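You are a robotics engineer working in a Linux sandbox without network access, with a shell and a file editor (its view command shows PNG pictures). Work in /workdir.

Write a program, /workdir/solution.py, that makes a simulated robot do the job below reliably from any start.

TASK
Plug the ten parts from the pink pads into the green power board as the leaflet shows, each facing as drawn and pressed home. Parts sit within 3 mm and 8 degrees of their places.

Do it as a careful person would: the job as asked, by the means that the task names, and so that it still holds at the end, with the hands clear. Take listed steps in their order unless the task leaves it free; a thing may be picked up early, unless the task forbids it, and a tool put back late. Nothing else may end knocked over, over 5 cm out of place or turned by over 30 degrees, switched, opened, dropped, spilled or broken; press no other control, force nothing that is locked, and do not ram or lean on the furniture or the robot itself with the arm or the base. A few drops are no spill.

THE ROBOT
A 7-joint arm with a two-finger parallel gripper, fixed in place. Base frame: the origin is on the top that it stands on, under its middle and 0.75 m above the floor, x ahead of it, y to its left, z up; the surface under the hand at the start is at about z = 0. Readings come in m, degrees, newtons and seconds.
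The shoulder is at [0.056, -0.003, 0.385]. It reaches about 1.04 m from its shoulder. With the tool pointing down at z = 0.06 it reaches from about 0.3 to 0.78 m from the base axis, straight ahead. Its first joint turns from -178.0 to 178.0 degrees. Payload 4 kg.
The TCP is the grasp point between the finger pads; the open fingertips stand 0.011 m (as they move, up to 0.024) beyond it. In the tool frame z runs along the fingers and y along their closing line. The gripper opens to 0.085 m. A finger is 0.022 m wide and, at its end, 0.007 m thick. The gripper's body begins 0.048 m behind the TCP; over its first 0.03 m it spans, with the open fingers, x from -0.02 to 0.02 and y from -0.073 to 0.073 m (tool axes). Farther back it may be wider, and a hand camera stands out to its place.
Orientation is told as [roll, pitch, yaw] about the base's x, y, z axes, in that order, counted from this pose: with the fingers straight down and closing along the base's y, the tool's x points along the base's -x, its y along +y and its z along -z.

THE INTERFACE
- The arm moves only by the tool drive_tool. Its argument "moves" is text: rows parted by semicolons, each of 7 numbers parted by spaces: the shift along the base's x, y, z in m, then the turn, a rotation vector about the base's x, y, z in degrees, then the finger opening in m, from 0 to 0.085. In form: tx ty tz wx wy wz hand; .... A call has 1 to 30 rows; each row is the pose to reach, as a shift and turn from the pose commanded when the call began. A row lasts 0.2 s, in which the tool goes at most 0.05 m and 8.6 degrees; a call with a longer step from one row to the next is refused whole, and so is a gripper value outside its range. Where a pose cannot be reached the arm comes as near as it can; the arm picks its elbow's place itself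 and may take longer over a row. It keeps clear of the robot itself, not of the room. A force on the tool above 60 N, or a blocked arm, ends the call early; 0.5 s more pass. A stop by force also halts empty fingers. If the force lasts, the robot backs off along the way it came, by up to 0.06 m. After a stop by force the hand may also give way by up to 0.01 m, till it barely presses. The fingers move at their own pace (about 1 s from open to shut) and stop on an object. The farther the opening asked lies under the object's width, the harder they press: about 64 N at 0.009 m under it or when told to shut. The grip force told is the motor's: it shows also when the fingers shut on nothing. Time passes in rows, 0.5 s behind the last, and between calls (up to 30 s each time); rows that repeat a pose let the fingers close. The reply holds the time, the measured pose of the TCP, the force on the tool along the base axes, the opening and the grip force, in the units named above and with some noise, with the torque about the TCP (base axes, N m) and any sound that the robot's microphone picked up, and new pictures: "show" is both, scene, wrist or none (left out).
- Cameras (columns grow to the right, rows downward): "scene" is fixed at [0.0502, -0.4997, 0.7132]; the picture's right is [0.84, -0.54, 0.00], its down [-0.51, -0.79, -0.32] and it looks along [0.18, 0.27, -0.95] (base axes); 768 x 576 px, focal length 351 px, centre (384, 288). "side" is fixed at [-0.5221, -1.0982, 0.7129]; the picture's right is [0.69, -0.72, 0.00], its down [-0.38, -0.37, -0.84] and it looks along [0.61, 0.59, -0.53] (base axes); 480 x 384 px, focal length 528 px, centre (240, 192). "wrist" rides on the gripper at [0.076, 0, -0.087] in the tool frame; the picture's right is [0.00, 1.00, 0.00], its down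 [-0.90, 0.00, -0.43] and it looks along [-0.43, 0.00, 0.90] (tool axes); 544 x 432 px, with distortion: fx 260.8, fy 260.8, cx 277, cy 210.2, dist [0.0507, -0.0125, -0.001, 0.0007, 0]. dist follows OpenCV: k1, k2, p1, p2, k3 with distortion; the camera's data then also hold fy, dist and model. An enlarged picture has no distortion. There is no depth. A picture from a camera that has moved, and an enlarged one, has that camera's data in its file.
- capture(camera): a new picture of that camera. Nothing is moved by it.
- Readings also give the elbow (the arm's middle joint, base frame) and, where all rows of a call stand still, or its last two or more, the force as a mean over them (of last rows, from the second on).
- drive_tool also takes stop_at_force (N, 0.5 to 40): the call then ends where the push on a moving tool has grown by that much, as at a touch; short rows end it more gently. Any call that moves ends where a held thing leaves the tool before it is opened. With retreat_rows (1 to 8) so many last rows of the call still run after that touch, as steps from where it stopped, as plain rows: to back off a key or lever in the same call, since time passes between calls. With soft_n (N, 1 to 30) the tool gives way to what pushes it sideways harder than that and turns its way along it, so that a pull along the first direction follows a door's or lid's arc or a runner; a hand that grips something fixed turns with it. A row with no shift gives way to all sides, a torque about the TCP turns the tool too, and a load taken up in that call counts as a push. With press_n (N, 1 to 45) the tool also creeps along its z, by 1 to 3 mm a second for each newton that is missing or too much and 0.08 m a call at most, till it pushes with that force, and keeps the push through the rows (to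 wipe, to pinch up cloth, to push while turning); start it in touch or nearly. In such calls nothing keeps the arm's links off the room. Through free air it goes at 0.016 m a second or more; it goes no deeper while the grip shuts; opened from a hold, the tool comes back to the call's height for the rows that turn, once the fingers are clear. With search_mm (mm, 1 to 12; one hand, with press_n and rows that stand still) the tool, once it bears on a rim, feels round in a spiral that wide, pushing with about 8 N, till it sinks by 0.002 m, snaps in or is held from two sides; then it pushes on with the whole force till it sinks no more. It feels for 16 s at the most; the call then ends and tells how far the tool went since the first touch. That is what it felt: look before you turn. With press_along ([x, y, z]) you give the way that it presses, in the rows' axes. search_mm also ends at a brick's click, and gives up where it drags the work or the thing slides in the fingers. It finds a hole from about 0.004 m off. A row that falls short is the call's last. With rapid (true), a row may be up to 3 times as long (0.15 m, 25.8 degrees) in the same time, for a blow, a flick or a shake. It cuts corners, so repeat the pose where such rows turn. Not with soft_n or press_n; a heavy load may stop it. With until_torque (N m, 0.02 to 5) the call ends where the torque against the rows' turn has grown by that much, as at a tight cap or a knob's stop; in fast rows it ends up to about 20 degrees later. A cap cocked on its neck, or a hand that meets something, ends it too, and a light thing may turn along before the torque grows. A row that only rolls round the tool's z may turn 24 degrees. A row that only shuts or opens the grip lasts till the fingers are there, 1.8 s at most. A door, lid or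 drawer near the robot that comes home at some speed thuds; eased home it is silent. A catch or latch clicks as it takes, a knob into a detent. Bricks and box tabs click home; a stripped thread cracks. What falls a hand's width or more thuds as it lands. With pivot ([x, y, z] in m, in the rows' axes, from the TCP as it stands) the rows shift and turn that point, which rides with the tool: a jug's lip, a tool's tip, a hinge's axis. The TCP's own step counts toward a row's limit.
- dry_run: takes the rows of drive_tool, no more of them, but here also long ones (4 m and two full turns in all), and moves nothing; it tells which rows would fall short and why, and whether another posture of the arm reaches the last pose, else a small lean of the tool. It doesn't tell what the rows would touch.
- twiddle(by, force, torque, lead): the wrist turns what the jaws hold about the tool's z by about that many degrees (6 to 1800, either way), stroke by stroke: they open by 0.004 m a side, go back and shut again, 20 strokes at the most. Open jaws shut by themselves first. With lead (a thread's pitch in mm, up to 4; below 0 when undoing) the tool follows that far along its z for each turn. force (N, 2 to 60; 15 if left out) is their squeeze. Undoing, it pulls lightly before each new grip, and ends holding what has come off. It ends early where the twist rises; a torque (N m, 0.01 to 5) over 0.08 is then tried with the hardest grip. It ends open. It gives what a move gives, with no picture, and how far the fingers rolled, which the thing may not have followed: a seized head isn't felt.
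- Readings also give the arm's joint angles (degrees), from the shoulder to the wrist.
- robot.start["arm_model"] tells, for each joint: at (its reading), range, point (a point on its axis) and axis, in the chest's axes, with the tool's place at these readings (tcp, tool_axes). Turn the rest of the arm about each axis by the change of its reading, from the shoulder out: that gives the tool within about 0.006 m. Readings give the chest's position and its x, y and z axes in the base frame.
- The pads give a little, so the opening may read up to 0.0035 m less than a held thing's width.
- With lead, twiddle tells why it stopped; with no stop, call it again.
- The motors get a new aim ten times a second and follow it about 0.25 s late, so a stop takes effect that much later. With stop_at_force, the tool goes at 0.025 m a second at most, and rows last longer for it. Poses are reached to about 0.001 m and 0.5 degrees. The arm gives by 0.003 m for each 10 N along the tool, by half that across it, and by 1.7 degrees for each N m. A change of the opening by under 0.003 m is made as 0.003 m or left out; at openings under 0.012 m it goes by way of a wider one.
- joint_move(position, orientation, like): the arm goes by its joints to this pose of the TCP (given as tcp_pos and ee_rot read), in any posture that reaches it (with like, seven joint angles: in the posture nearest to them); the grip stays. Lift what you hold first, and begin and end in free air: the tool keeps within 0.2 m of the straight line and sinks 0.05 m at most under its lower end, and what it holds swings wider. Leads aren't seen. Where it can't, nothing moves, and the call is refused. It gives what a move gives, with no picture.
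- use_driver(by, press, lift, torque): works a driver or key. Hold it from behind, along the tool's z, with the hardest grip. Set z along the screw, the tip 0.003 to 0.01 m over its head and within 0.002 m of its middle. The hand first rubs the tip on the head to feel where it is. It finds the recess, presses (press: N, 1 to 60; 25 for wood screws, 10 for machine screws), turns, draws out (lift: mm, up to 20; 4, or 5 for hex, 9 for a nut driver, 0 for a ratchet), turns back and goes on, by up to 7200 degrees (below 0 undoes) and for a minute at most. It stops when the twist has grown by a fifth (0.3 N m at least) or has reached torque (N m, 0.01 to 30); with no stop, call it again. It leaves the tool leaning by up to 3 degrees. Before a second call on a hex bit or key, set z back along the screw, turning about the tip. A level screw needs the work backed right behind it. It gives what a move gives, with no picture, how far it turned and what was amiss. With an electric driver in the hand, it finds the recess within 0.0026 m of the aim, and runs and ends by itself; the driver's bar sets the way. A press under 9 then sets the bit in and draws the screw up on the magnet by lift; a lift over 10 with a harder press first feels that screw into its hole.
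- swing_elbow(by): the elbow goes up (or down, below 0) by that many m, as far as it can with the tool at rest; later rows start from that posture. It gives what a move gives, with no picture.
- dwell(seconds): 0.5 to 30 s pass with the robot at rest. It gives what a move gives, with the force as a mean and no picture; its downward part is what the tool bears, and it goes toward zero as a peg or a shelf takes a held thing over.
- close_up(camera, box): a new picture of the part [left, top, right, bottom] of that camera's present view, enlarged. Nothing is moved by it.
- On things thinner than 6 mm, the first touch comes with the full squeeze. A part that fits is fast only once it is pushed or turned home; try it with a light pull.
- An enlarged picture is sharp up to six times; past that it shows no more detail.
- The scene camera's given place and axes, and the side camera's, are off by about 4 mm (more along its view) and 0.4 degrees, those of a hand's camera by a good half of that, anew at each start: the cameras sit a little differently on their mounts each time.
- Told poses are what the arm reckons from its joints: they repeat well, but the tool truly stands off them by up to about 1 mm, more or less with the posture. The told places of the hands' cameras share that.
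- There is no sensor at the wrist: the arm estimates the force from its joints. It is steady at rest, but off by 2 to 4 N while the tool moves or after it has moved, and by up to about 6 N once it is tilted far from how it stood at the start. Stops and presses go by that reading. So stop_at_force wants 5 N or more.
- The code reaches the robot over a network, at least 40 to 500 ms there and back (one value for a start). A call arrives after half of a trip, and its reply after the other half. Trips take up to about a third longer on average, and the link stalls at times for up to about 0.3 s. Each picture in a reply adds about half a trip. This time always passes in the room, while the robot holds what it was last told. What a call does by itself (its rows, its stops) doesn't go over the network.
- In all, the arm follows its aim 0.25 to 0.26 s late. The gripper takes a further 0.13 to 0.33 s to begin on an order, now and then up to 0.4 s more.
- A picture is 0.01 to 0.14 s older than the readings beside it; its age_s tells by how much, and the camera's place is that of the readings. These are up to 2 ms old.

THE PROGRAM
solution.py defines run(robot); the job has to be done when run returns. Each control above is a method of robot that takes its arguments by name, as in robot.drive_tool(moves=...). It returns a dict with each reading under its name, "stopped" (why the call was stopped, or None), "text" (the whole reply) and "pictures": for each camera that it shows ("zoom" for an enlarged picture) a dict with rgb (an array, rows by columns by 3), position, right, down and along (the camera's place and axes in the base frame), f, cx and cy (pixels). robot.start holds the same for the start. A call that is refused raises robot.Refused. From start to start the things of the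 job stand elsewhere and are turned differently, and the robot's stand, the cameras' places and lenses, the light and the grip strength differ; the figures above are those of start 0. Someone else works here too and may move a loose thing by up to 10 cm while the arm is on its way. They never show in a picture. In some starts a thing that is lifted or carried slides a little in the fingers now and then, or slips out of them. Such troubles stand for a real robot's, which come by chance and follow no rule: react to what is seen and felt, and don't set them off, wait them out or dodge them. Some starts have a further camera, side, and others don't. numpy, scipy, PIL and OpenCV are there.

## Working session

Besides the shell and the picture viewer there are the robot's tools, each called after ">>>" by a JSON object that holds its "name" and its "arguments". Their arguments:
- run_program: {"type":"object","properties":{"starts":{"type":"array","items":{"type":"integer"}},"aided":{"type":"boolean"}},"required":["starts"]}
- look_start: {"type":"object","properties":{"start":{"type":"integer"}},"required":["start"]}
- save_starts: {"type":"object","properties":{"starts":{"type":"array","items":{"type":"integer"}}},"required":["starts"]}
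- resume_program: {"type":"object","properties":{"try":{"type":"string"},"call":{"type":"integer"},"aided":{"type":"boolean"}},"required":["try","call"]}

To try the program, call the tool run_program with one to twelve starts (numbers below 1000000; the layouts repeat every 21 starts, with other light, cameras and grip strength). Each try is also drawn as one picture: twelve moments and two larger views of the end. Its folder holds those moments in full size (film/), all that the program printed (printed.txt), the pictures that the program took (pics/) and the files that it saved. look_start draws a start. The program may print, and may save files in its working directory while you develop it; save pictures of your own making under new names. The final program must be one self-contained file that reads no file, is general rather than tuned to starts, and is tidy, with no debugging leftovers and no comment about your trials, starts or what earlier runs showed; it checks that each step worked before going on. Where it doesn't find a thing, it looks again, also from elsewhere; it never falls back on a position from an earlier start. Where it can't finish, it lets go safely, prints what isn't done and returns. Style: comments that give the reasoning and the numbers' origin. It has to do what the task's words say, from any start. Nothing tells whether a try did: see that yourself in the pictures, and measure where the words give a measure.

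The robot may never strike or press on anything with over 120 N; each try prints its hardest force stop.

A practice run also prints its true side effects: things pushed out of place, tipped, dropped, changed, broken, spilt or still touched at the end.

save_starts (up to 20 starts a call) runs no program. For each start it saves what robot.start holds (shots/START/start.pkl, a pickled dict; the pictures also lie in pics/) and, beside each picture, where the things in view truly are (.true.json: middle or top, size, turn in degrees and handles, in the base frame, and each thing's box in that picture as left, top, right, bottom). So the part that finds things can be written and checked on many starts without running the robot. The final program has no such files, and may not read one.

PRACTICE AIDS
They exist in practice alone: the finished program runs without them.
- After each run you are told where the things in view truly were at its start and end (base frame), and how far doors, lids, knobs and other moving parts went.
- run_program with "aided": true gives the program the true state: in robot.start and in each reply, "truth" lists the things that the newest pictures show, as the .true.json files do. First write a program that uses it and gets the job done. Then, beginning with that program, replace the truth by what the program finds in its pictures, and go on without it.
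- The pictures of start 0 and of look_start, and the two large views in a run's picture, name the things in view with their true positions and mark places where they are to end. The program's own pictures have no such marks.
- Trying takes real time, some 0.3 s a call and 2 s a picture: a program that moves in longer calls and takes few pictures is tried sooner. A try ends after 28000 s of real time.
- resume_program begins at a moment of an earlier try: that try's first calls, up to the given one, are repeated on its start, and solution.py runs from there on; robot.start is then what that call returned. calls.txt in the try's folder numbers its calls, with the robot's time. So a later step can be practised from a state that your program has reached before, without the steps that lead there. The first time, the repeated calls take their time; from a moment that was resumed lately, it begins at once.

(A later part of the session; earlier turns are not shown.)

```bash
cd /workdir && cat src/h_bench.py
```

```text
# ----------------------------------------------------------------------------
# What is where on the bench
# ----------------------------------------------------------------------------

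BENCH = solids(((-2000, 2000), (-2000, 2000), (-50, 0)))
PLATFORM = solids(((-92, 115), (-140, 300), (0, 103)))  # that the arm stands on
# The leaflet leans back from the front edge of its foot, on two gussets that begin 60 mm from its ends.
FOOT = Shape([box(span(0, 420), span(0, 191), (0, 3), "grey")], pitch=5)
SHEET, LEANING = Shape([box(span(0, 420), (0, 3), (0, 297), "grey")], pitch=50), pose(turn(EX, -30), (0, -93, 3))
STAND = np.concatenate([FOOT.solids, solids((span(0, 300), span(0, 191), (0, 264))),
                        placed(LEANING, solids((span(0, 426), (-12, 16), (0, 300))))])
# The board with the space under its PCB, and its two capacitors.
BOARD_SOLIDS = np.concatenate([BOARD.solids, solids(
    (span(0, 200), span(0, 124), (-PCB_TOP, 0)),
    (span(-90, 8), span(0, 8), (0, 9)), (span(-30, 8), span(1, 8), (0, 9)))])
# Tools lie beside the row of pads and board, the taller the farther out, and then comes a shelf: (distance, height).
TOOLS_BEGIN = 115.0
CLUTTER = solids(*[((-1500, 1500), (side * out, side * 1500), (0, height)) for side in (1, -1)
                   for out, height in ((TOOLS_BEGIN, 32), (230, 95), (330, 200), (435, 1000))])
LEVEL = trust((100, 100, 0.5), (0.15, 0.15, 100))  # for things that stand flat on the bench


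@functools.cache
def resting_poses(kind):
    """The ways in which a part lies steadily on a level top at the origin, the most upright first."""
    corners, found = kind.shape.corners, []
    for plane in np.unique(ConvexHull(corners).equations.round(5), axis=0):
        down = plane[:3]
        R = turn(np.cross(down, -EZ) + 1e-6 * EX, slant(-down))
        T = pose(R, -(R @ kind.body) * [1, 1, 0] - plane[3] * EZ)
        points = carry(T, corners)
        footing = ConvexHull(points[points[:, 2] < 0.05, :2], qhull_options="QJ")
        if -footing.equations[:, 2].max() > 0.25 * carry(T, kind.body)[2]:  # it takes a tilt of 14 degrees to tip it
            found.append(T)
    return sorted(found, key=lambda T: -T[2, 2])


def settled(kind, T, seats):
    """The views tell a part's height to 2 mm only, but that of the seat, pad, bench or board under it is known."""
    corners = kind.shape.corners
    if slant(T[:3, 2]) < 6 and any(np.linalg.norm((seat - T)[:3, 3]) < 3 for seat in seats):
        return shift((SEAT_TOP - carry(T, corners[corners[:, 2] >= 0])[:, 2].min()) * EZ) @ T
    # What is seen to lie about flat lies exactly so.
    up = min((T[:3, :3] @ rest[2, :3] for rest in resting_poses(kind)), key=slant)
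    flat = about(carry(T, kind.body), turn(np.cross(up, EZ), slant(up) * (slant(up) < 5))) @ T
    levels = [0, PAD_TOP] + [SEAT_TOP, PCB_TOP] * int(slant(T[:3, 2]) > 25)  # upright there, it may hang in holes
    sink = min((carry(flat, corners)[:, 2].min() - level for level in levels), key=abs)
    return shift(-sink * EZ) @ flat if abs(sink) < 2.2 else T


class Part:
    """One of the ten parts: its pose, if known, and whether it is home in its socket."""

    def __init__(self, socket):
        self.socket, self.kind, self.name = socket, socket.kind, f"{socket.kind.name} ({socket.label})"
        self.T, self.home, self.snapped = None, False, False
        self.last = None  # where it was last seen or felt
        self.mistaken = []  # places where something only looked like it from afar
        self.hints = []  # how strongly, and where, its colours gathered during a search
        self.shoves = []  # from where, and which way, it has been shoved

    def is_not_at(self, place):
        return any(np.linalg.norm(place[:2] - other[:2]) < 20 for other in self.mistaken)


class Bench:
    """All that is known of the work place. row is the pose of the line through the pads, balance the white balance."""

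    def __init__(self, arm):
        self.arm, self.parts = arm, [Part(socket) for socket in SOCKETS]
        self.board, self.pads, self.row, self.balance = None, [], None, np.ones(3)
        # Until the leaflet is found, the hand stays above its height everywhere.
        self.clutter, self.stand = solids(), solids(((-2000, 2000), (-2000, 2000), (0, 270)))
        self.calibrated = False
        self.doubt = False  # whether things may have been disturbed since the last survey

    def placed_parts(self, but):
        poses = ((p, self.board @ p.socket.home if p.home else p.T) for p in self.parts if p is not but)
        return [(part.kind, T) for part, T in poses if T is not None]

    def plugged(self, board):
        return [(part.kind.shape, board @ part.socket.home) for part in self.parts if part.home]

    def shapes(self, but=None):
        return ([(pad.shape, T) for pad, T in self.pads] + [(BOARD, self.board)] * (self.board is not None)
                + [(kind.shape, T) for kind, T in self.placed_parts(but)])

    def things(self, but=None):
        """The solids of all that has been measured. What the fingers need not come near is grown by 1.5 mm."""
        parts = [placed(T, kind.solids) for kind, T in self.placed_parts(but)]
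        shunned = np.concatenate([PLATFORM, self.stand, *parts])
        shunned[:, 4] += 1.5
        board = [] if self.board is None else [placed(self.board, BOARD_SOLIDS)]
        return np.concatenate([BENCH, shunned, *board] + [placed(T, pad.shape.solids) for pad, T in self.pads])

    def obstacles(self, but=None):
        return np.concatenate([self.things(but), self.clutter])

    def views(self, target, distance, width, count, but=None, load=solids(), views=()):
        """Add to the views, each from another side, until there are so many."""
        views = list(views)
        while len(views) < count:
            self.arm.face(target, distance, self.obstacles(), [v.T[:3, 3] for v in views], self.things(but), load)
            views.append(self.arm.look(target, width))
        return views

    def overviews(self, places, load=solids()):
        """Wide views from high above these places along the row, as far as the arm gets there."""
        views = []
        for along in places:
            try:
                views += self.views(carry(self.row, (along, 0, 0)), 500, 1000, 1, load=load)
            except Slipped:
                raise
            except Mishap:
                continue
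        return views

    def survey(self):
        """Find the leaflet, the board, the pads and the parts on and around them."""
        if self.row is None:
            self.find_row()
        # Looking down on both ends and on the middle of the row shows the leaflet wherever it is in the way.
        views = self.overviews((-300, -80, 80, 300))
        grid = level_grid(self.row[:3, 3], 800, 4, 3)
        pads = find_pads(views, grid)
        if len(pads) < 2:
            raise Mishap("the pads are not in sight")
        self.find_stand(views, grid)
        self.find_board(views)
        views = [self.views(T[:3, 3] + 10 * EZ, 300, 320, 2) for T in pads]
        before = [(part, part.T) for part in self.parts if not self.on_board(part)]
        self.pads = []
        for part, _ in before:
            part.T = None
        self.pads = [self.measure_pad(*found) for found in zip(pads, views)]
        self.spot(sum(views, []))
        for part, T in before:  # what lies farther off than these views show gets its close look later
            if part.T is None and T is not None and self.is_vacant(T, part):
                part.T = T
        self.doubt = False

    def is_vacant(self, T, but):
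        return all(np.linalg.norm((T - other)[:3, 3]) > 12 for _, other in self.placed_parts(but))

    def on_board(self, part):
        return part.T is not None and beyond(carry(inv(self.board), part.T[:3, 3]), BOARD.size[:2]) < 0

    def move_board(self, T):
        """What lies on the board moves with it."""
        for part in self.parts:
            if self.on_board(part):
                part.T = T @ inv(self.board) @ part.T
        self.board = T

    def find_row(self):
        """Find the two pads roughly: with the cameras as they stand, then from other places."""
        robot, grid = self.arm.robot, level_grid((0, 0), 900, 6, PAD_TOP)
        views = [View(picture) for picture in robot.start["pictures"].values()]
        start = heading(self.arm.T[:3, 3])
        for swing in (0, 35, -35, 70, -70, 105, -105, 140, -140):
            pads = [T[:3, 3] for T in find_pads(views, grid)]
            if len(pads) == 2:
                self.row = pose(turn(EZ, heading(pads[1] - pads[0])), np.mean(pads, axis=0))
                self.clutter = placed(self.row, CLUTTER)
                return
            with contextlib.suppress(Mishap):
                views += self.views(turn(EZ, start + swing) @ (450 * EX), 480, 1000, 1)
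            views.append(View(robot.capture(camera="scene")["pictures"]["scene"]))
        raise Mishap("the pads are not in sight")

    def find_stand(self, views, grid):
        """The leaflet stands beyond one end of the row and faces the reader's side, where the floor shows."""
        grey = hues(views, grid)[1]
        grey[beyond(grid - PLATFORM[0, 3], 2 * PLATFORM[0, 4, :2] + 60) < 0] = 0
        aside = carry(inv(self.row), grid)[..., 1]
        back = self.row[:3, 1] * np.subtract(*[np.nanmean(grey[np.abs(aside - y) < 60]) for y in (-230, 230)])
        for rough, score in rectangles(grey, grid, FOOT.size[:2], 10):
            along, aside, _ = np.abs(carry(inv(self.row), rough[:3, 3]))
            if score > 0.4 and along > 350 and aside < 130:  # it scores about 0.6, but so does the floor
                starts = [rough @ pose(turn(EZ, 180 * (rough[:3, 1] @ back < 0) + yaw), (0, off, 0))
                          for yaw, off in ((0, 0), (6, 0), (-6, 0), (0, 20), (0, -20))]
                T, share = max((fit(FOOT, T, views, (16, 8, 4, 2), (T, 1000 * LEVEL), [(SHEET, T @ LEANING)])
                                for T in starts), key=lambda found: found[1])
                if share > 0.5:
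                    self.stand = placed(T, STAND)
                    return
        if not self.pads:  # once it is known, it is only followed
            raise Mishap("the leaflet is not in sight")

    def find_board(self, overviews, load=solids()):
        """Find the board roughly in wide views, nearest to the row's middle first, then measure it from close by."""
        grid = level_grid(self.row[:3, 3], 360, 3, PCB_TOP - 4)
        candidates = rectangles(hues(overviews, grid)[1], grid, (212, 134), 4)
        for rough, _ in sorted(candidates, key=lambda c: np.linalg.norm(c[0][:3, 3] - self.row[:3, 3]) / 1000 - c[1]):
            rough = shift(PCB_TOP * EZ) @ rough
            views = self.views(rough[:3, 3], 270, 290, 2, load=load)
            # Glare beside the board can put the rough place off by 10 mm.
            starts = [rough @ pose(turn(EZ, yaw), (along, aside, 0))
                      for yaw, along, aside in itertools.product((-2, 2, 178, 182), (-6, 0, 6), range(-12, 13, 6))]
            T, share = max((fit(BOARD, T, [view], (8, 5, 3, 1.5), (T, LEVEL / 25), self.plugged(T))
                            for T in starts for view in views), key=lambda found: found[1])
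            if share > 0.4:
                self.move_board(T)
                return self.measure_board(views)
        raise Mishap("the board is not in sight")

    def measure_board(self, views):
        """Fit the board; the first time also find how the camera sits, since all views must agree on it."""
        arm = self.arm
        if not self.calibrated:
            views = self.views(self.board[:3, 3], 260, 270, 5, views=views)
        # A mount is off by about 2.5 mm and 0.25 degrees; one view is good to 0.3 mm and 0.17 degrees.
        loose = np.repeat([2.5, 0.004], 3) * (0.01 if self.calibrated else 1)

        def unknowns(x):
            return nudged(np.eye(4), x[:6]), nudged(levelled(self.board, PCB_TOP), np.r_[x[6:8], 0, 0, 0, x[8]])

        def errors(x):
            mount, board = unknowns(x)
            return np.concatenate([x[:6] / loose] + [difference(view.T @ mount @ T, board) / np.repeat([0.3, 0.003], 3)
                                                     for view, T in zip(views, seen)])

        # At first the views may differ by more than a fit reaches; each round brings them closer.
        for _ in range(1 if self.calibrated else 3):
            others = self.plugged(self.board)
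            seen = [inv(view.T) @ fit(BOARD, self.board, [view], (6, 4, 2.5, 1.2, 0.6), others=others)[0]
                    for view in views]
            mount, self.board = unknowns(least_squares(errors, np.zeros(9), loss="soft_l1", f_scale=2).x)
            arm.camera = arm.camera @ mount
            for view in views:
                view.T = view.T @ mount
        self.calibrated = True

    def measure_pad(self, rough, views):
        """Tell which pad this is and its pose. Its pink also gives the camera's colour cast."""
        # Glare beside the pad can put the rough place off by 25 mm, so its outline is found first.
        starts = [rough @ pose(turn(EZ, yaw), (x, y, 0)) for yaw in (0, 90) for x in (-16, 0, 16) for y in (-16, 0, 16)]
        rough, _ = max((fit(Pad.SLAB, T, views, (10, 6, 3, 1.5), (T, 100 * LEVEL)) for T in starts),
                       key=lambda found: found[1])
        inner = carry(rough, level_grid((0, 0), 55, 3, PAD_TOP))
        self.balance = PINK / np.median([sample(view.rgb, view.project(inner)) for view in views], axis=(0, 1, 2))
        evidence = [Evidence(view, self.balance, rough[:3, 3], 0, self.shapes()) for view in views]
        options = []
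        for pad, yaw in itertools.product(PADS, (0, 90, 180, 270)):
            T = rough @ pose(turn(EZ, yaw))
            T, share = fit(pad.shape, T, views, (10, 6, 3, 1.5), (T, LEVEL))
            # Empty seats tell by their edges which pad it is and how it lies, the others by the parts on them.
            ratings = [sum(e.rate(kind.shape, T @ seat) for e in evidence) for kind, seat in pad.seats]
            options.append((share + 0.15 * sum(max(right / (area + 20), 0) for right, area in ratings), pad, T))
        _, pad, T = max(options, key=lambda option: option[0])
        return pad, levelled(T, 0)

    def follow_pads(self, place):
        """Keep up with a pad near this place that has been nudged by some millimetres."""
        for index, (pad, T) in enumerate(self.pads):
            if np.linalg.norm(T[:2, 3] - place[:2]) < 130:
                others = [(kind.shape, where) for kind, where in self.placed_parts(None)]
                now, share = fit(pad.shape, T, [self.arm.look(place, 220)], (8, 4, 2, 1), (T, LEVEL * 10), others)
                if share > 0.4 and np.linalg.norm(carry(now @ inv(T), place) - place) > 1.5:
                    self.pads[index] = pad, levelled(now, 0)

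    def seats(self, kind):
        return [T @ seat for pad, T in self.pads for fitting, seat in pad.seats if fitting is kind]

    def seated(self, part, near, within):
        """Starts for a fit: the part standing either way round in each of its seats, or its socket, near a point."""
        seats = self.seats(part.kind) + [self.board @ part.socket.home] * (part.last is not None)
        seats = [T for T in seats if np.linalg.norm(T[:2, 3] - near[:2]) < within]
        poses = [T @ pose(turn(EZ, yaw)) for T in seats for yaw in (0, 180)]
        return [(T, (T, trust(0.8, 2))) for T in poses]

    def among_tools(self, places):
        """Some of the tools resemble parts, so what is seen there counts for less."""
        return np.abs(carry(inv(self.row), places)[..., 1]) > TOOLS_BEGIN

    def spot(self, views, wanted=None):
        """Look for all missing parts in wide views: in their seats, and wherever their colours gather."""
        middles = [view.on_level(view.size / 2, 13) for view in views]
        grid = level_grid(np.mean(middles, axis=0), 200 + np.ptp(middles, axis=0).max() / 2, 2, 13)
        grid[beyond(carry(inv(self.board), grid), BOARD.size[:2]) < 0, 2] = PCB_TOP + 9
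        evidence = [Evidence(view, self.balance, middle, 0, self.shapes()) for view, middle in zip(views, middles)]
        # Of two like parts, the one that has not been handled has the first claim.
        for part in sorted(self.parts, key=lambda part: part.last is not None):
            if part.home or part.T is not None:
                continue
            kind, others = part.kind, self.shapes()
            heat = sum(e.heat(kind, grid) for e in evidence) * np.where(self.among_tools(grid), 0.5, 1)
            cells = [cell for cell in peaks(heat, kind.radius * 0.6, 5) if heat[cell] > 0.2 * heat.max()]
            part.hints += [(heat[cell], grid[cell]) for cell in cells]
            trials = [(T[:3, 3], [(T, prior)]) for T, prior in self.seated(part, grid[0, 0], np.inf)]
            candidates = []
            for place, starts in trials + [(grid[cell], None) for cell in cells]:
                near = [e for e in evidence if e.view.inside(e.view.project(place))]
                if not near or part.is_not_at(place):
                    continue
                # This is a lenient test, the more so in a seat and for the part that gets the strict close look next.
                share, match = (0.3, -0.4) if starts or part is wanted else (0.45, -0.1)
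                rough = shift(place - kind.shape.middle)
                starts = starts or [(T, None) for T in guesses(kind, near, rough, anyhow(7), 4)]
                found = likeliest(kind, near, starts, others, 2)
                share = 0.2 if found.right > 40 else share  # 40 mm2 of the right colours do not come by chance
                if found.share > share and found.match > match and self.rests(part, found.T):
                    score = 0.5 * min(found.match, 0.6) + found.share - 0.3 * self.among_tools(place)
                    candidates.append((score, found.T))
                    if score > 0.9:
                        break
            if candidates:
                part.T = max(candidates, key=lambda candidate: candidate[0])[1]
                for e in evidence:
                    e.leave_out(kind.shape, part.T)

    def rests(self, part, T):
        """Whether a part in this pose neither floats nor sinks into anything but a seat or a socket."""
        body, things = placed(T, part.kind.solids), self.things(part)
        return clearance(body, things)[0] < 4 and clearance(body[:-1], things)[0] > -4

    def inspect(self, part):
        """Measure a part from close by; tells whether it still is where it was last seen."""
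        kind, rough, views = part.kind, part.T, []
        part.last, others = carry(rough, kind.shape.middle), self.shapes(part)
        for count in (2, 4):  # more views where glare or a neighbour leaves the first ones in doubt
            views = self.views(part.last, 190, 3 * kind.radius, count, but=part, views=views)
            evidence = [Evidence(view, self.balance, part.last, kind.radius + 3, others) for view in views]
            starts = [(T, None) for T in [rough, *guesses(kind, evidence, rough, anyhow(4))]]
            found = likeliest(kind, evidence, starts + self.seated(part, part.last, 12), others, 24)
            if not 0.35 < found.share < 0.65 and (found.share < 0.5 or found.match > 0.1):
                break
        # The right pose meets about three quarters of the edges; on something else a fit meets under half.
        sure = found.share > 0.5 and found.share + found.match > 0.65 and found.area > 30 and self.rests(part, found.T)
        part.T = settled(kind, found.T, self.seats(kind)) if sure else None
        return sure

    def locate(self, part):
        """Make sure of a part's pose. Look where it was, then on the pads, then all over the work place."""
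        def measured():
            # A part that turns up 8 mm or more from the middle of the pictures is measured once more.
            return self.inspect(part) and (np.linalg.norm(carry(part.T, part.kind.shape.middle) - part.last) < 8
                                           or self.inspect(part))

        def found(views=()):
            for _ in range(3):
                if part.T is None and views:
                    self.spot(views, part)
                if part.T is None:
                    return False
                if measured():
                    self.follow_pads(part.last)
                    return True
                part.mistaken.append(part.last)
            return False

        if not self.doubt and found():
            return
        lookouts = [] if part.last is None else [part.last * [1, 1, 0]]
        lookouts += [carry(self.row, (along, aside, 0)) for aside in (0, 130, -130) for along in (0, 210, -210)]
        part.mistaken, part.hints = [], []
        self.survey()
        if found():
            return
        for target in lookouts:
            with contextlib.suppress(Mishap):
                if found(self.views(target + 10 * EZ, 300, 340, 2)):
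                    return
        # Edge-on among other things it may pass no test from afar, so look closely where its colours gathered most.
        places = (place for _, place in sorted(part.hints, key=lambda hint: -hint[0]) if not part.is_not_at(place))
        for place in itertools.islice(places, 5):
            part.T = shift(place - part.kind.shape.middle)
            with contextlib.suppress(Mishap):
                if found():
                    return
        part.T, part.mistaken = None, []
        raise Lost(f"the {part.name} is nowhere in sight")

    def off_home(self, part, T):
        """For a pose of a part: where its pins' tips are from their home, its lean, and its turn from its facing."""
        S, tips = inv(self.board @ part.socket.home) @ T, -part.kind.plug_length * EZ
        return carry(S, tips) - tips, slant(S[:3, 2]), min(abs(heading((S @ R)[:3, 0])) for R in part.kind.turns)

    def shows_home(self, part, views):
        """Whether the views show the part within 2 mm and 5 degrees of its place; the task allows 3 and 8."""
        home = self.board @ part.socket.home
        T, share = fit(part.kind.shape, home, views, (2, 1.2, 0.6), (home, trust(0.3, 1.5)), self.shapes(part))
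        return share > 0.4 and np.linalg.norm((T - home)[:3, 3]) < 2 and angle(inv(home) @ T) < 5
```

```bash
cd /workdir && cat src/i_plan.py; grep -n -i -E "open\(|truth|pickle|imwrite|np\.save|trial|debug|start [0-9]|earlier run" solution.py
```

```text
# ----------------------------------------------------------------------------
# Choosing a grasp that suits both the place where a part is and the place where it goes
# ----------------------------------------------------------------------------

HOVER = 35.0  # the tool stops this far over a grasp, and looks, before it goes down
LIFT = 45.0  # and rises this far with a part that it has picked
MARGIN = 0.7  # the least gap beside the fingers: about what the tool misses its place by
FAIR = 4.2  # the cost of a fair grasp; the best cost about 2
STEEPEST = 63.0  # degrees that the tool may lean before the gripper's body meets the bench


class Grasp:
    """The tool's pose G in the part's axes; bite is how deep the gripped faces lie inside the pads' outline."""

    def __init__(self, G, width, bite):
        self.G, self.width, self.bite, self.opening = G, width, bite, width + 6
        self.solids = np.concatenate([hand(width)[:6], hand(self.opening)])


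def way_out(tool):
    """The steepest way up that keeps the open fingers on both sides of the part."""
    return unit(EZ - tool[:3, 1] * tool[2, 1])


def hover_posture(bench, tool, near=None):
    """A posture over the tool's pose from which the arm can go straight down to it, or None."""
    joints = bench.arm.joints
    for q in (joints.posture(tool, wish) for wish in (near, None)):
        if q is not None and clearance(joints.bulk(q, solids()), bench.obstacles())[0] >= 10:
            q = joints.follow(q, shift(HOVER * way_out(tool)) @ tool)
            if q is not None:
                return q
    return None


class Family:
    """The grasps that close on one block of a part with the tool turned by R: a place for the TCP makes one of them."""

    def __init__(self, kind, axis, block, cost, R):
        self.kind, self.axis, self.block, self.cost, self.R = kind, axis, block, cost, R
        self.width = np.ptp(block[axis])

    def grasps(self):
        """The places for the TCP, their bites and costs, and how far they grip beside the line of a push."""
        middle, half, R = self.block.mean(1), np.ptp(self.block, axis=1) / 2, self.R
        ticks = [np.linspace(-h, h, 11) if k != self.axis else [0] for k, h in enumerate(half)]
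        face = np.array(list(itertools.product(*ticks)))
        x, _, z = (face @ R).T
        most = 2 * round(x.max() / 2) + 8
        aside, depth = (grid.reshape(-1, 1) for grid in np.meshgrid(np.arange(-most, most + 1, 2),
                                                                    np.arange(z.min() + 1.5, z.max() + 6, 0.3)))
        inside = np.minimum(11 - np.abs(x - aside), depth - z)  # a pad is 22 mm wide
        bite, touched = inside.max(1), np.clip(inside, 0, 1)
        beside = (middle + touched @ face / (touched.sum(1, keepdims=True) + 1e-9))[:, :2] * (np.arange(2) != self.axis)
        cost = 10 / np.clip(bite, 0.1, 6) + 0.6 * (1 - touched.mean(1)) + 0.02 * np.abs(aside[:, 0])
        places = middle + aside * R[:, 0] + (depth - fingertip(self.width)) * R[:, 2]
        free = clearance(placed(pose(R), hand(self.width + 2.4)), self.kind.solids, places) > MARGIN
        # The tool's and the camera's errors together may take 1 mm off a bite.
        return [values[(bite >= 1.8) & free] for values in (places, bite, cost, np.linalg.norm(beside, axis=1))]


@functools.cache
def families(kind):
    """One for each hold, either way round, and every 5 degrees about its axis."""
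    found = []
    for (axis, block, cost), side, pitch in itertools.product(kind.holds, (1, -1), range(0, 360, 5)):
        y = side * np.eye(3)[axis]
        z = turn(y, pitch) @ (EY if axis == 2 else EZ)
        found.append(Family(kind, axis, block, cost, np.array([np.cross(y, z), y, z]).T))
    return found


class Site:
    """A pose of a part among the other things, and what grasps cost there.

    In a seat or a socket its pins have to be threaded; in a socket it is pushed as well.
    """

    def __init__(self, bench, part, T, cost=0.0, threaded=False, pushed=False):
        self.bench, self.things, self.T, self.cost = bench, bench.things(part), T, cost
        self.threaded, self.pushed = threaded, pushed
        leans = np.degrees(np.arccos(np.clip([-T[2, :3] @ family.R[:, 2] for family in families(part.kind)], -1, 1)))
        self.leans = {family: lean for family, lean in zip(families(part.kind), leans) if lean < STEEPEST}
        self.strain, self.crowding = functools.cache(self.strain), functools.cache(self.crowding)

    def strain(self, family):
        """The cost of the tool's turn."""
        tool = self.T @ pose(family.R, family.block.mean(1) - 20 * family.R[:, 2])
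        cost = self.cost + (self.leans[family] / 45) ** 2 + 0.5 * self.bench.arm.joints.best(tool)[1]
        # The leaflet's place is known least well, so the hand had better keep 20 mm off it, also as it rises.
        gaps = clearance(placed(tool, hand(family.width)), self.bench.stand, np.outer((0, LIFT), EZ), 20)
        cost += 1.5 * (1 - max(gaps.min(), 0) / 20) ** 2
        # The pins and the holes are seen best from about 30 degrees aside.
        glance = slant(tool[:3, :3] @ (CAMERA[:3, 3] - 24 * EZ))
        return cost + self.threaded * (family.cost + ((glance - 30) / 45) ** 2)

    def crowding(self, family):
        """The cost of each of a family's grasps for the little room that it has, and for its weakness."""
        places, bites, _, beside = family.grasps
        T = shift(-1.2 * self.pushed * EZ) @ self.T  # the fingers get that much lower when they push
        there, shifts = placed(T @ pose(family.R), Grasp(None, family.width, 0).solids), places @ T[:3, :3].T
        gaps = clearance(there, self.things, shifts, 3)
        gaps = np.minimum(gaps, clearance(there[12:], self.bench.clutter, shifts, 3))  # only fingers go among the tools
        # A push that passes beside the gripped patch turns the part in the fingers. A part that topples
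        # cannot be let go and pressed afterwards, so its grasp has to bear the whole push.
        weakness = (beside / 4) ** 2 + family.kind.topples * (8 / bites) ** 2 if self.pushed else (beside / 28) ** 2
        return np.where(gaps > MARGIN, 0.12 * (3 - gaps) ** 2 + weakness, np.inf)

    def admits(self, grasp):
        """Whether the hand can come down to a grasp, and rise from there."""
        tool = self.T @ grasp.G
        there = placed(tool, grasp.solids)
        return (clearance(there, self.things, np.outer(np.arange(3, HOVER + 1, 4), way_out(tool))).min() > MARGIN
                and clearance(there, self.bench.stand, np.outer(np.arange(0, LIFT + 1, 5), EZ)).min() > 2
                and hover_posture(self.bench, tool) is not None)


def choose_grasp(start, goals):
    """The best (cost, grasp, goal) for taking a part from one site to one of some others; cost inf if there is none."""
    options = [(start.strain(family) + goal.strain(family), family, goal)
               for goal in goals for family in goal.leans if family in start.leans and len(family.grasps[0])]
    best = np.inf, None, None
    for strain, family, goal in sorted(options, key=lambda option: option[0]):
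        places, bites, costs, _ = family.grasps
        costs = strain + costs + start.crowding(family)
        if costs.min() < best[0]:
            costs += goal.crowding(family)
            grasp = Grasp(pose(family.R, places[costs.argmin()]), family.width, bites[costs.argmin()])
            if costs.min() < best[0] and start.admits(grasp) and goal.admits(grasp):
                best = costs.min(), grasp, goal
        if strain + 10 / 6 > best[0]:
            break
    return best


def free_places(bench, part, rest):
    """Poses, on the pads between their seats, in which a part can be put down; the nearer pad first."""
    things, near = bench.things(part), bench.arm.T if part.T is None else part.T
    pads = sorted((T for _, T in bench.pads), key=lambda T: np.linalg.norm((T - near)[:2, 3]))
    for (x, y), pad in itertools.product(((0, 20), (-46, -52), (46, -52), (0, 50), (0, -12)), pads):
        poses = [pad @ pose(turn(EZ, yaw), (x, y, PAD_TOP)) @ rest for yaw in range(0, 360, 45)]
        yield from (T for T in poses if clearance(placed(shift(4 * EZ) @ T, part.kind.solids), things)[0] > 3.5)


def propped_places(bench, part):
    """Poses in which a flat part stands on a long edge with its face against a seat; alone it would fall over."""
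    things, (_, edge, face) = bench.things(part), part.kind.shape.hi.max(0)
    for (pad, T), yaw, flip in itertools.product(bench.pads, range(0, 360, 90), (0, 180)):
        for kind, seat in pad.seats:
            side = (0, pad.SEAT_SIZES[kind][yaw % 180 == 0] / 2 + face + 1.5, PAD_TOP + edge - SEAT_TOP)
            place = T @ seat @ pose(turn(EZ, yaw)) @ pose(turn(EY, flip) @ turn(EX, 90), side)
            if clearance(placed(shift(2 * EZ) @ place, part.kind.solids), things)[0] > 1:
                yield place


def perches(bench, part, rest):
    """Poses in which a thin part lies on top of an empty seat and juts out over its sides."""
    for kind, yaw in itertools.product((DRIVER, CONTROLLER), (90, 270, 0, 180)):
        lying = pose(turn(EZ, yaw - heading(rest[:3, 0]))) @ rest
        yield from (seat @ lying for seat in bench.seats(kind) if bench.is_vacant(seat, part))


def free_seats(bench, part):
    """The poses in which a part that goes in either way round can be stood in a seat of its own."""
    seats = [seat for seat in bench.seats(part.kind) if len(part.kind.turns) > 1 and bench.is_vacant(seat, part)]
    return [seat @ S for seat in seats for S in part.kind.turns]


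def stopovers(bench, part):
    """Where a part may be put down on its way, and how far it may fall there; that leaves the fingers more room."""
    rests = resting_poses(part.kind)
    if part.kind is RADIO:  # so thin that leaning fingers get a hold of it only where they can reach past its edges
        yield from ((place, 3) for rest in rests if abs(rest[2, 1]) > 0.9 for place in perches(bench, part, rest))
    for rest in rests:
        if len(rests) == 2 and slant(rest[:3, 2]) > 170:  # a flat part, which lies only on its pins or its face
            yield from ((place, 4) for place in propped_places(bench, part))
        yield from ((place, 8) for place in free_places(bench, part, rest))


def plan(bench, part):
    """A grasp for the part and the site to take it to: its socket, or a better place to grasp it. Else None, None."""
    socket = [Site(bench, part, bench.board @ part.socket.home @ S, 0, True, True) for S in part.kind.turns]
    seats = [Site(bench, part, T, 0, True) for T in free_seats(bench, part)]
    stops = [(Site(bench, part, T), Site(bench, part, shift(fall * EZ) @ T, 2)) for T, fall in stopovers(bench, part)
             if np.linalg.norm((T - part.T)[:3, 3]) > 8 or angle(inv(T) @ part.T) > 20]  # not as it lies already

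    def leg(site, goals):
        cost, *step = choose_grasp(site, goals)
        return (cost / FAIR) ** 2, *step

    from_seat = 2 + (leg(Site(bench, part, seats[0].T), socket)[0] if seats else np.inf)

    @functools.cache
    def way(site, most):
        """The best way on from a site with so many stopovers on the pads at most. Each costs 2, and a fair grasp 1."""
        best = leg(site, socket)
        if best[0] > from_seat:
            cost, *step = leg(site, seats)
            best = min(best, (cost + from_seat, *step), key=lambda option: option[0])
        for count, stop in enumerate(stops * (most > 0)):
            if best[0] < 2 * most + 0.5 + count / 100:  # the longer the search, the less particular
                break
            if most > 1 or way(stop[0], 0)[0] + 2 < best[0]:
                cost, *step = leg(site, stop)
                if cost + 2 < best[0] and cost + 2 + way(stop[0], most - 1)[0] < best[0]:
                    best = cost + 2 + way(stop[0], most - 1)[0], *step
        return best

    start = Site(bench, part, part.T)
    if leg(start, [start])[0] < np.inf:
        for most in (1, 2, 3):
            cost, *step = way(start, most)
            if cost < np.inf:
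                return step
    return None, None


# ----------------------------------------------------------------------------
# Sliding a part free that lies where the fingers cannot get round it
# ----------------------------------------------------------------------------

def slid(part, stroke, twist):
    """The move that slides a part by a stroke and turns it about its middle."""
    return shift(stroke) @ about(carry(part.T, part.kind.body), turn(EZ, twist))


def shoving_pose(bench, part, stroke):
    """Where the closed fingertips start to shove a part from behind, and their free run up to it. Or None."""
    T, things, way = part.T, bench.things(part), unit(stroke)
    body = placed(T, part.kind.solids)
    start = np.r_[carry(T, part.kind.body)[:2], carry(T, part.kind.shape.corners)[:, 2].min() + 1.5]
    tip = np.array(list(itertools.product(np.linspace(-11, 11, 12), np.linspace(-7.4, 7.4, 8), [fingertip(0)])))
    backs = np.arange(0, 50, 0.5)
    for lean, yaw, azimuth in itertools.product((0, 15, 30), (90, 270, 0, 180), range(0, 360, 45)):
        R = turn(EZ, heading(way)) @ turn(turn(EZ, azimuth) @ EX, lean) @ turn(EZ, yaw) @ TOOL_DOWN
        low = tip @ R.T
        low = low[low[:, 2] < low[:, 2].min() + 1]  # this much of the tips is aimed at the part's middle
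        tool = pose(R, start - np.r_[low.mean(0)[:2], low[:, 2].min()])
        there, down = placed(tool, hand(0)), np.outer(range(0, 36, 4), way_out(tool))
        gaps = clearance(there, body, (down - backs[:, None, None] * way).reshape(-1, 3)).reshape(len(backs), -1)
        back = backs[(gaps.min(1) > 1.5).argmax()]
        # They have to meet its body, not just its pins, even if they come out 1.5 mm too high.
        run = back - backs[clearance(there, body[:-1], 1.5 * EZ - backs[:, None] * way) < 0].max(initial=-np.inf)
        if not 0 < run < 12:
            continue
        shifts = np.r_[down, np.linspace(0 * way, stroke + run * way, 12)] - back * way
        if (min(clearance(there, things, shifts).min(), clearance(there[6:], bench.clutter, shifts).min()) > 1
                and all(hover_posture(bench, shift(step) @ tool) is not None for step in shifts[[0, -1]])):
            return shift(-back * way) @ tool, run
    return None


def room_at_tips(bench, things, tool, opening, offsets):
    """The hand's least gap to these things, for each offset in the tool's axes, with the tips pressed 1 mm down."""
    there, shifts = placed(tool, hand(opening)), offsets @ tool[:3, :3].T - EZ
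    return np.minimum(clearance(there, things, shifts, 3), clearance(there[6:], bench.clutter, shifts, 3))


def fingerholds(bench, part):
    """The openings and poses of the tool over a part's top, each with the offsets from it at which there is room.

    Shut, both tips press on the part. Open, one does; it gets into a gap half as wide.
    """
    things, middle = bench.things(part), carry(part.T, part.kind.body)
    top = np.r_[middle[:2], carry(part.T, part.kind.shape.corners)[:, 2].max()]
    for opening, yaw in itertools.product((0, 35, 55, 75), range(0, 360, 15)):
        tool = pose(turn(EZ, heading(bench.board[:3, 0]) + yaw) @ TOOL_DOWN, top + fingertip(opening) * EZ)
        # A tip measures 22 by 7.4 mm, and the part's middle has to stay 1.5 mm inside what presses on it.
        across = opening / 2 + np.arange(1.5 if opening else -6, 6.1, 1.5)
        offsets = np.array(list(itertools.product(np.arange(-9, 9.1, 1.5), across, [0])))
        free = room_at_tips(bench, things, tool, opening, offsets) > 0
        if free.any():
            yield opening, tool, offsets[free]


def dragging_pose(bench, part, holds, stroke, twist):
    """The tool's pose and opening for the best of these holds that has room all along a drag. Or None."""
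    things, options = bench.things(part), []
    moves = [slid(part, share * stroke, share * twist) for share in np.linspace(1, 0, 5)]
    for opening, tool, offsets in holds:
        gaps = np.full(len(offsets), 3.0)
        for move in itertools.takewhile(lambda _: gaps.max() > 0, moves):
            gaps = np.minimum(gaps, room_at_tips(bench, things, move @ tool, opening, offsets))
        centre, cost = ((opening / 2 + 3.7) * EY, 2) if opening else (0, 0)  # two tips drag more surely than one
        costs = cost + 0.3 * np.linalg.norm(offsets - centre, axis=1) - gaps
        options += [(costs[k], tool @ shift(offsets[k]), opening) for k in np.flatnonzero(gaps > 0)]
    for _, tool, opening in sorted(options, key=lambda option: option[0])[:200]:
        if all(hover_posture(bench, T) is not None for T in (tool, moves[0] @ tool)):
            return tool, opening
    return None


def ways_to_room(bench, part):
    """Strokes that slide a hemmed-in part to where it can be grasped, or has more room at least; the best first.

    With each comes the twist of a drag, or None for a shove.
    """
    T, kind, things = part.T, part.kind, bench.things(part)
    middle, floor = carry(T, kind.body), carry(T, kind.shape.corners)[:, 2].min()
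    walls = things[things[:, 3, 2] + (np.abs(things[:, :3, 2]) * things[:, 4]).sum(1) > floor + 2]
    footing = np.array([(*(middle[:2] + corner), floor - 2) for corner in itertools.product((-5, 5), repeat=2)])
    strokes = [length * turn(EZ, heading(bench.board[:3, 0]) + azimuth) @ EX
               for azimuth in range(0, 360, 15) for length in (7, 15, 25, 35)]
    # The part must not fall off what it lies on.
    probe = solids([span(0, 1)] * 3)
    strokes = np.array([0 * EX] + [s for s in strokes if clearance(probe, things, footing + s).max() < 0])

    @functools.cache
    def grasp_cost(index, twist):
        """From a sample of the more upright grasps; 20 stands for none."""
        end = Site(bench, part, slid(part, strokes[index], twist) @ T)
        some = [family for family in sorted(end.leans, key=end.leans.get) if len(family.grasps[0])][:48:3]
        return min([20] + [(family.grasps[2] + end.crowding(family)).min() for family in some])

    options, in_vain = [], [way for place, way in part.shoves if np.linalg.norm(place - T[:3, 3]) < 6]
    for twist in (0, -25, 25, -50, 50):
        gaps = np.array([clearance(placed(slid(part, 0 * EX, share * twist) @ T, kind.solids), walls, share * strokes)
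                         for share in np.linspace(0, 1, 12)])
        for index in np.flatnonzero(gaps.min(0) > min(gaps[0, 0], 0.5) - 0.1):
            stroke = strokes[index]
            # It had better go away from the tools and the bench's edge, and not the way that it would not go before.
            cost = 0.07 * max(abs(carry(inv(bench.row), middle + stroke)[1]) - 60, 0) - 0.3 * gaps[-1, index]
            cost += 4 * sum(way @ unit(stroke) > 0.8 for way in in_vain)
            # A drag may end 4 mm off on the smooth board, and fail elsewhere. A shove turns the part anyhow.
            options.append((cost + grasp_cost(index, twist) + (2 if bench.on_board(part) else 8), stroke, twist))
            if twist == 0 and np.linalg.norm(stroke) > 10:
                options.append((cost + np.mean([grasp_cost(index, yaw) for yaw in (-25, 0, 25)]), stroke, None))
    options.sort(key=lambda option: option[0])
    return [(stroke, twist) for _, stroke, twist in options if stroke.any() or twist]
1450:            trials = [(T[:3, 3], [(T, prior)]) for T, prior in self.seated(part, grid[0, 0], np.inf)]
1452:            for place, starts in trials + [(grid[cell], None) for cell in cells]:
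```

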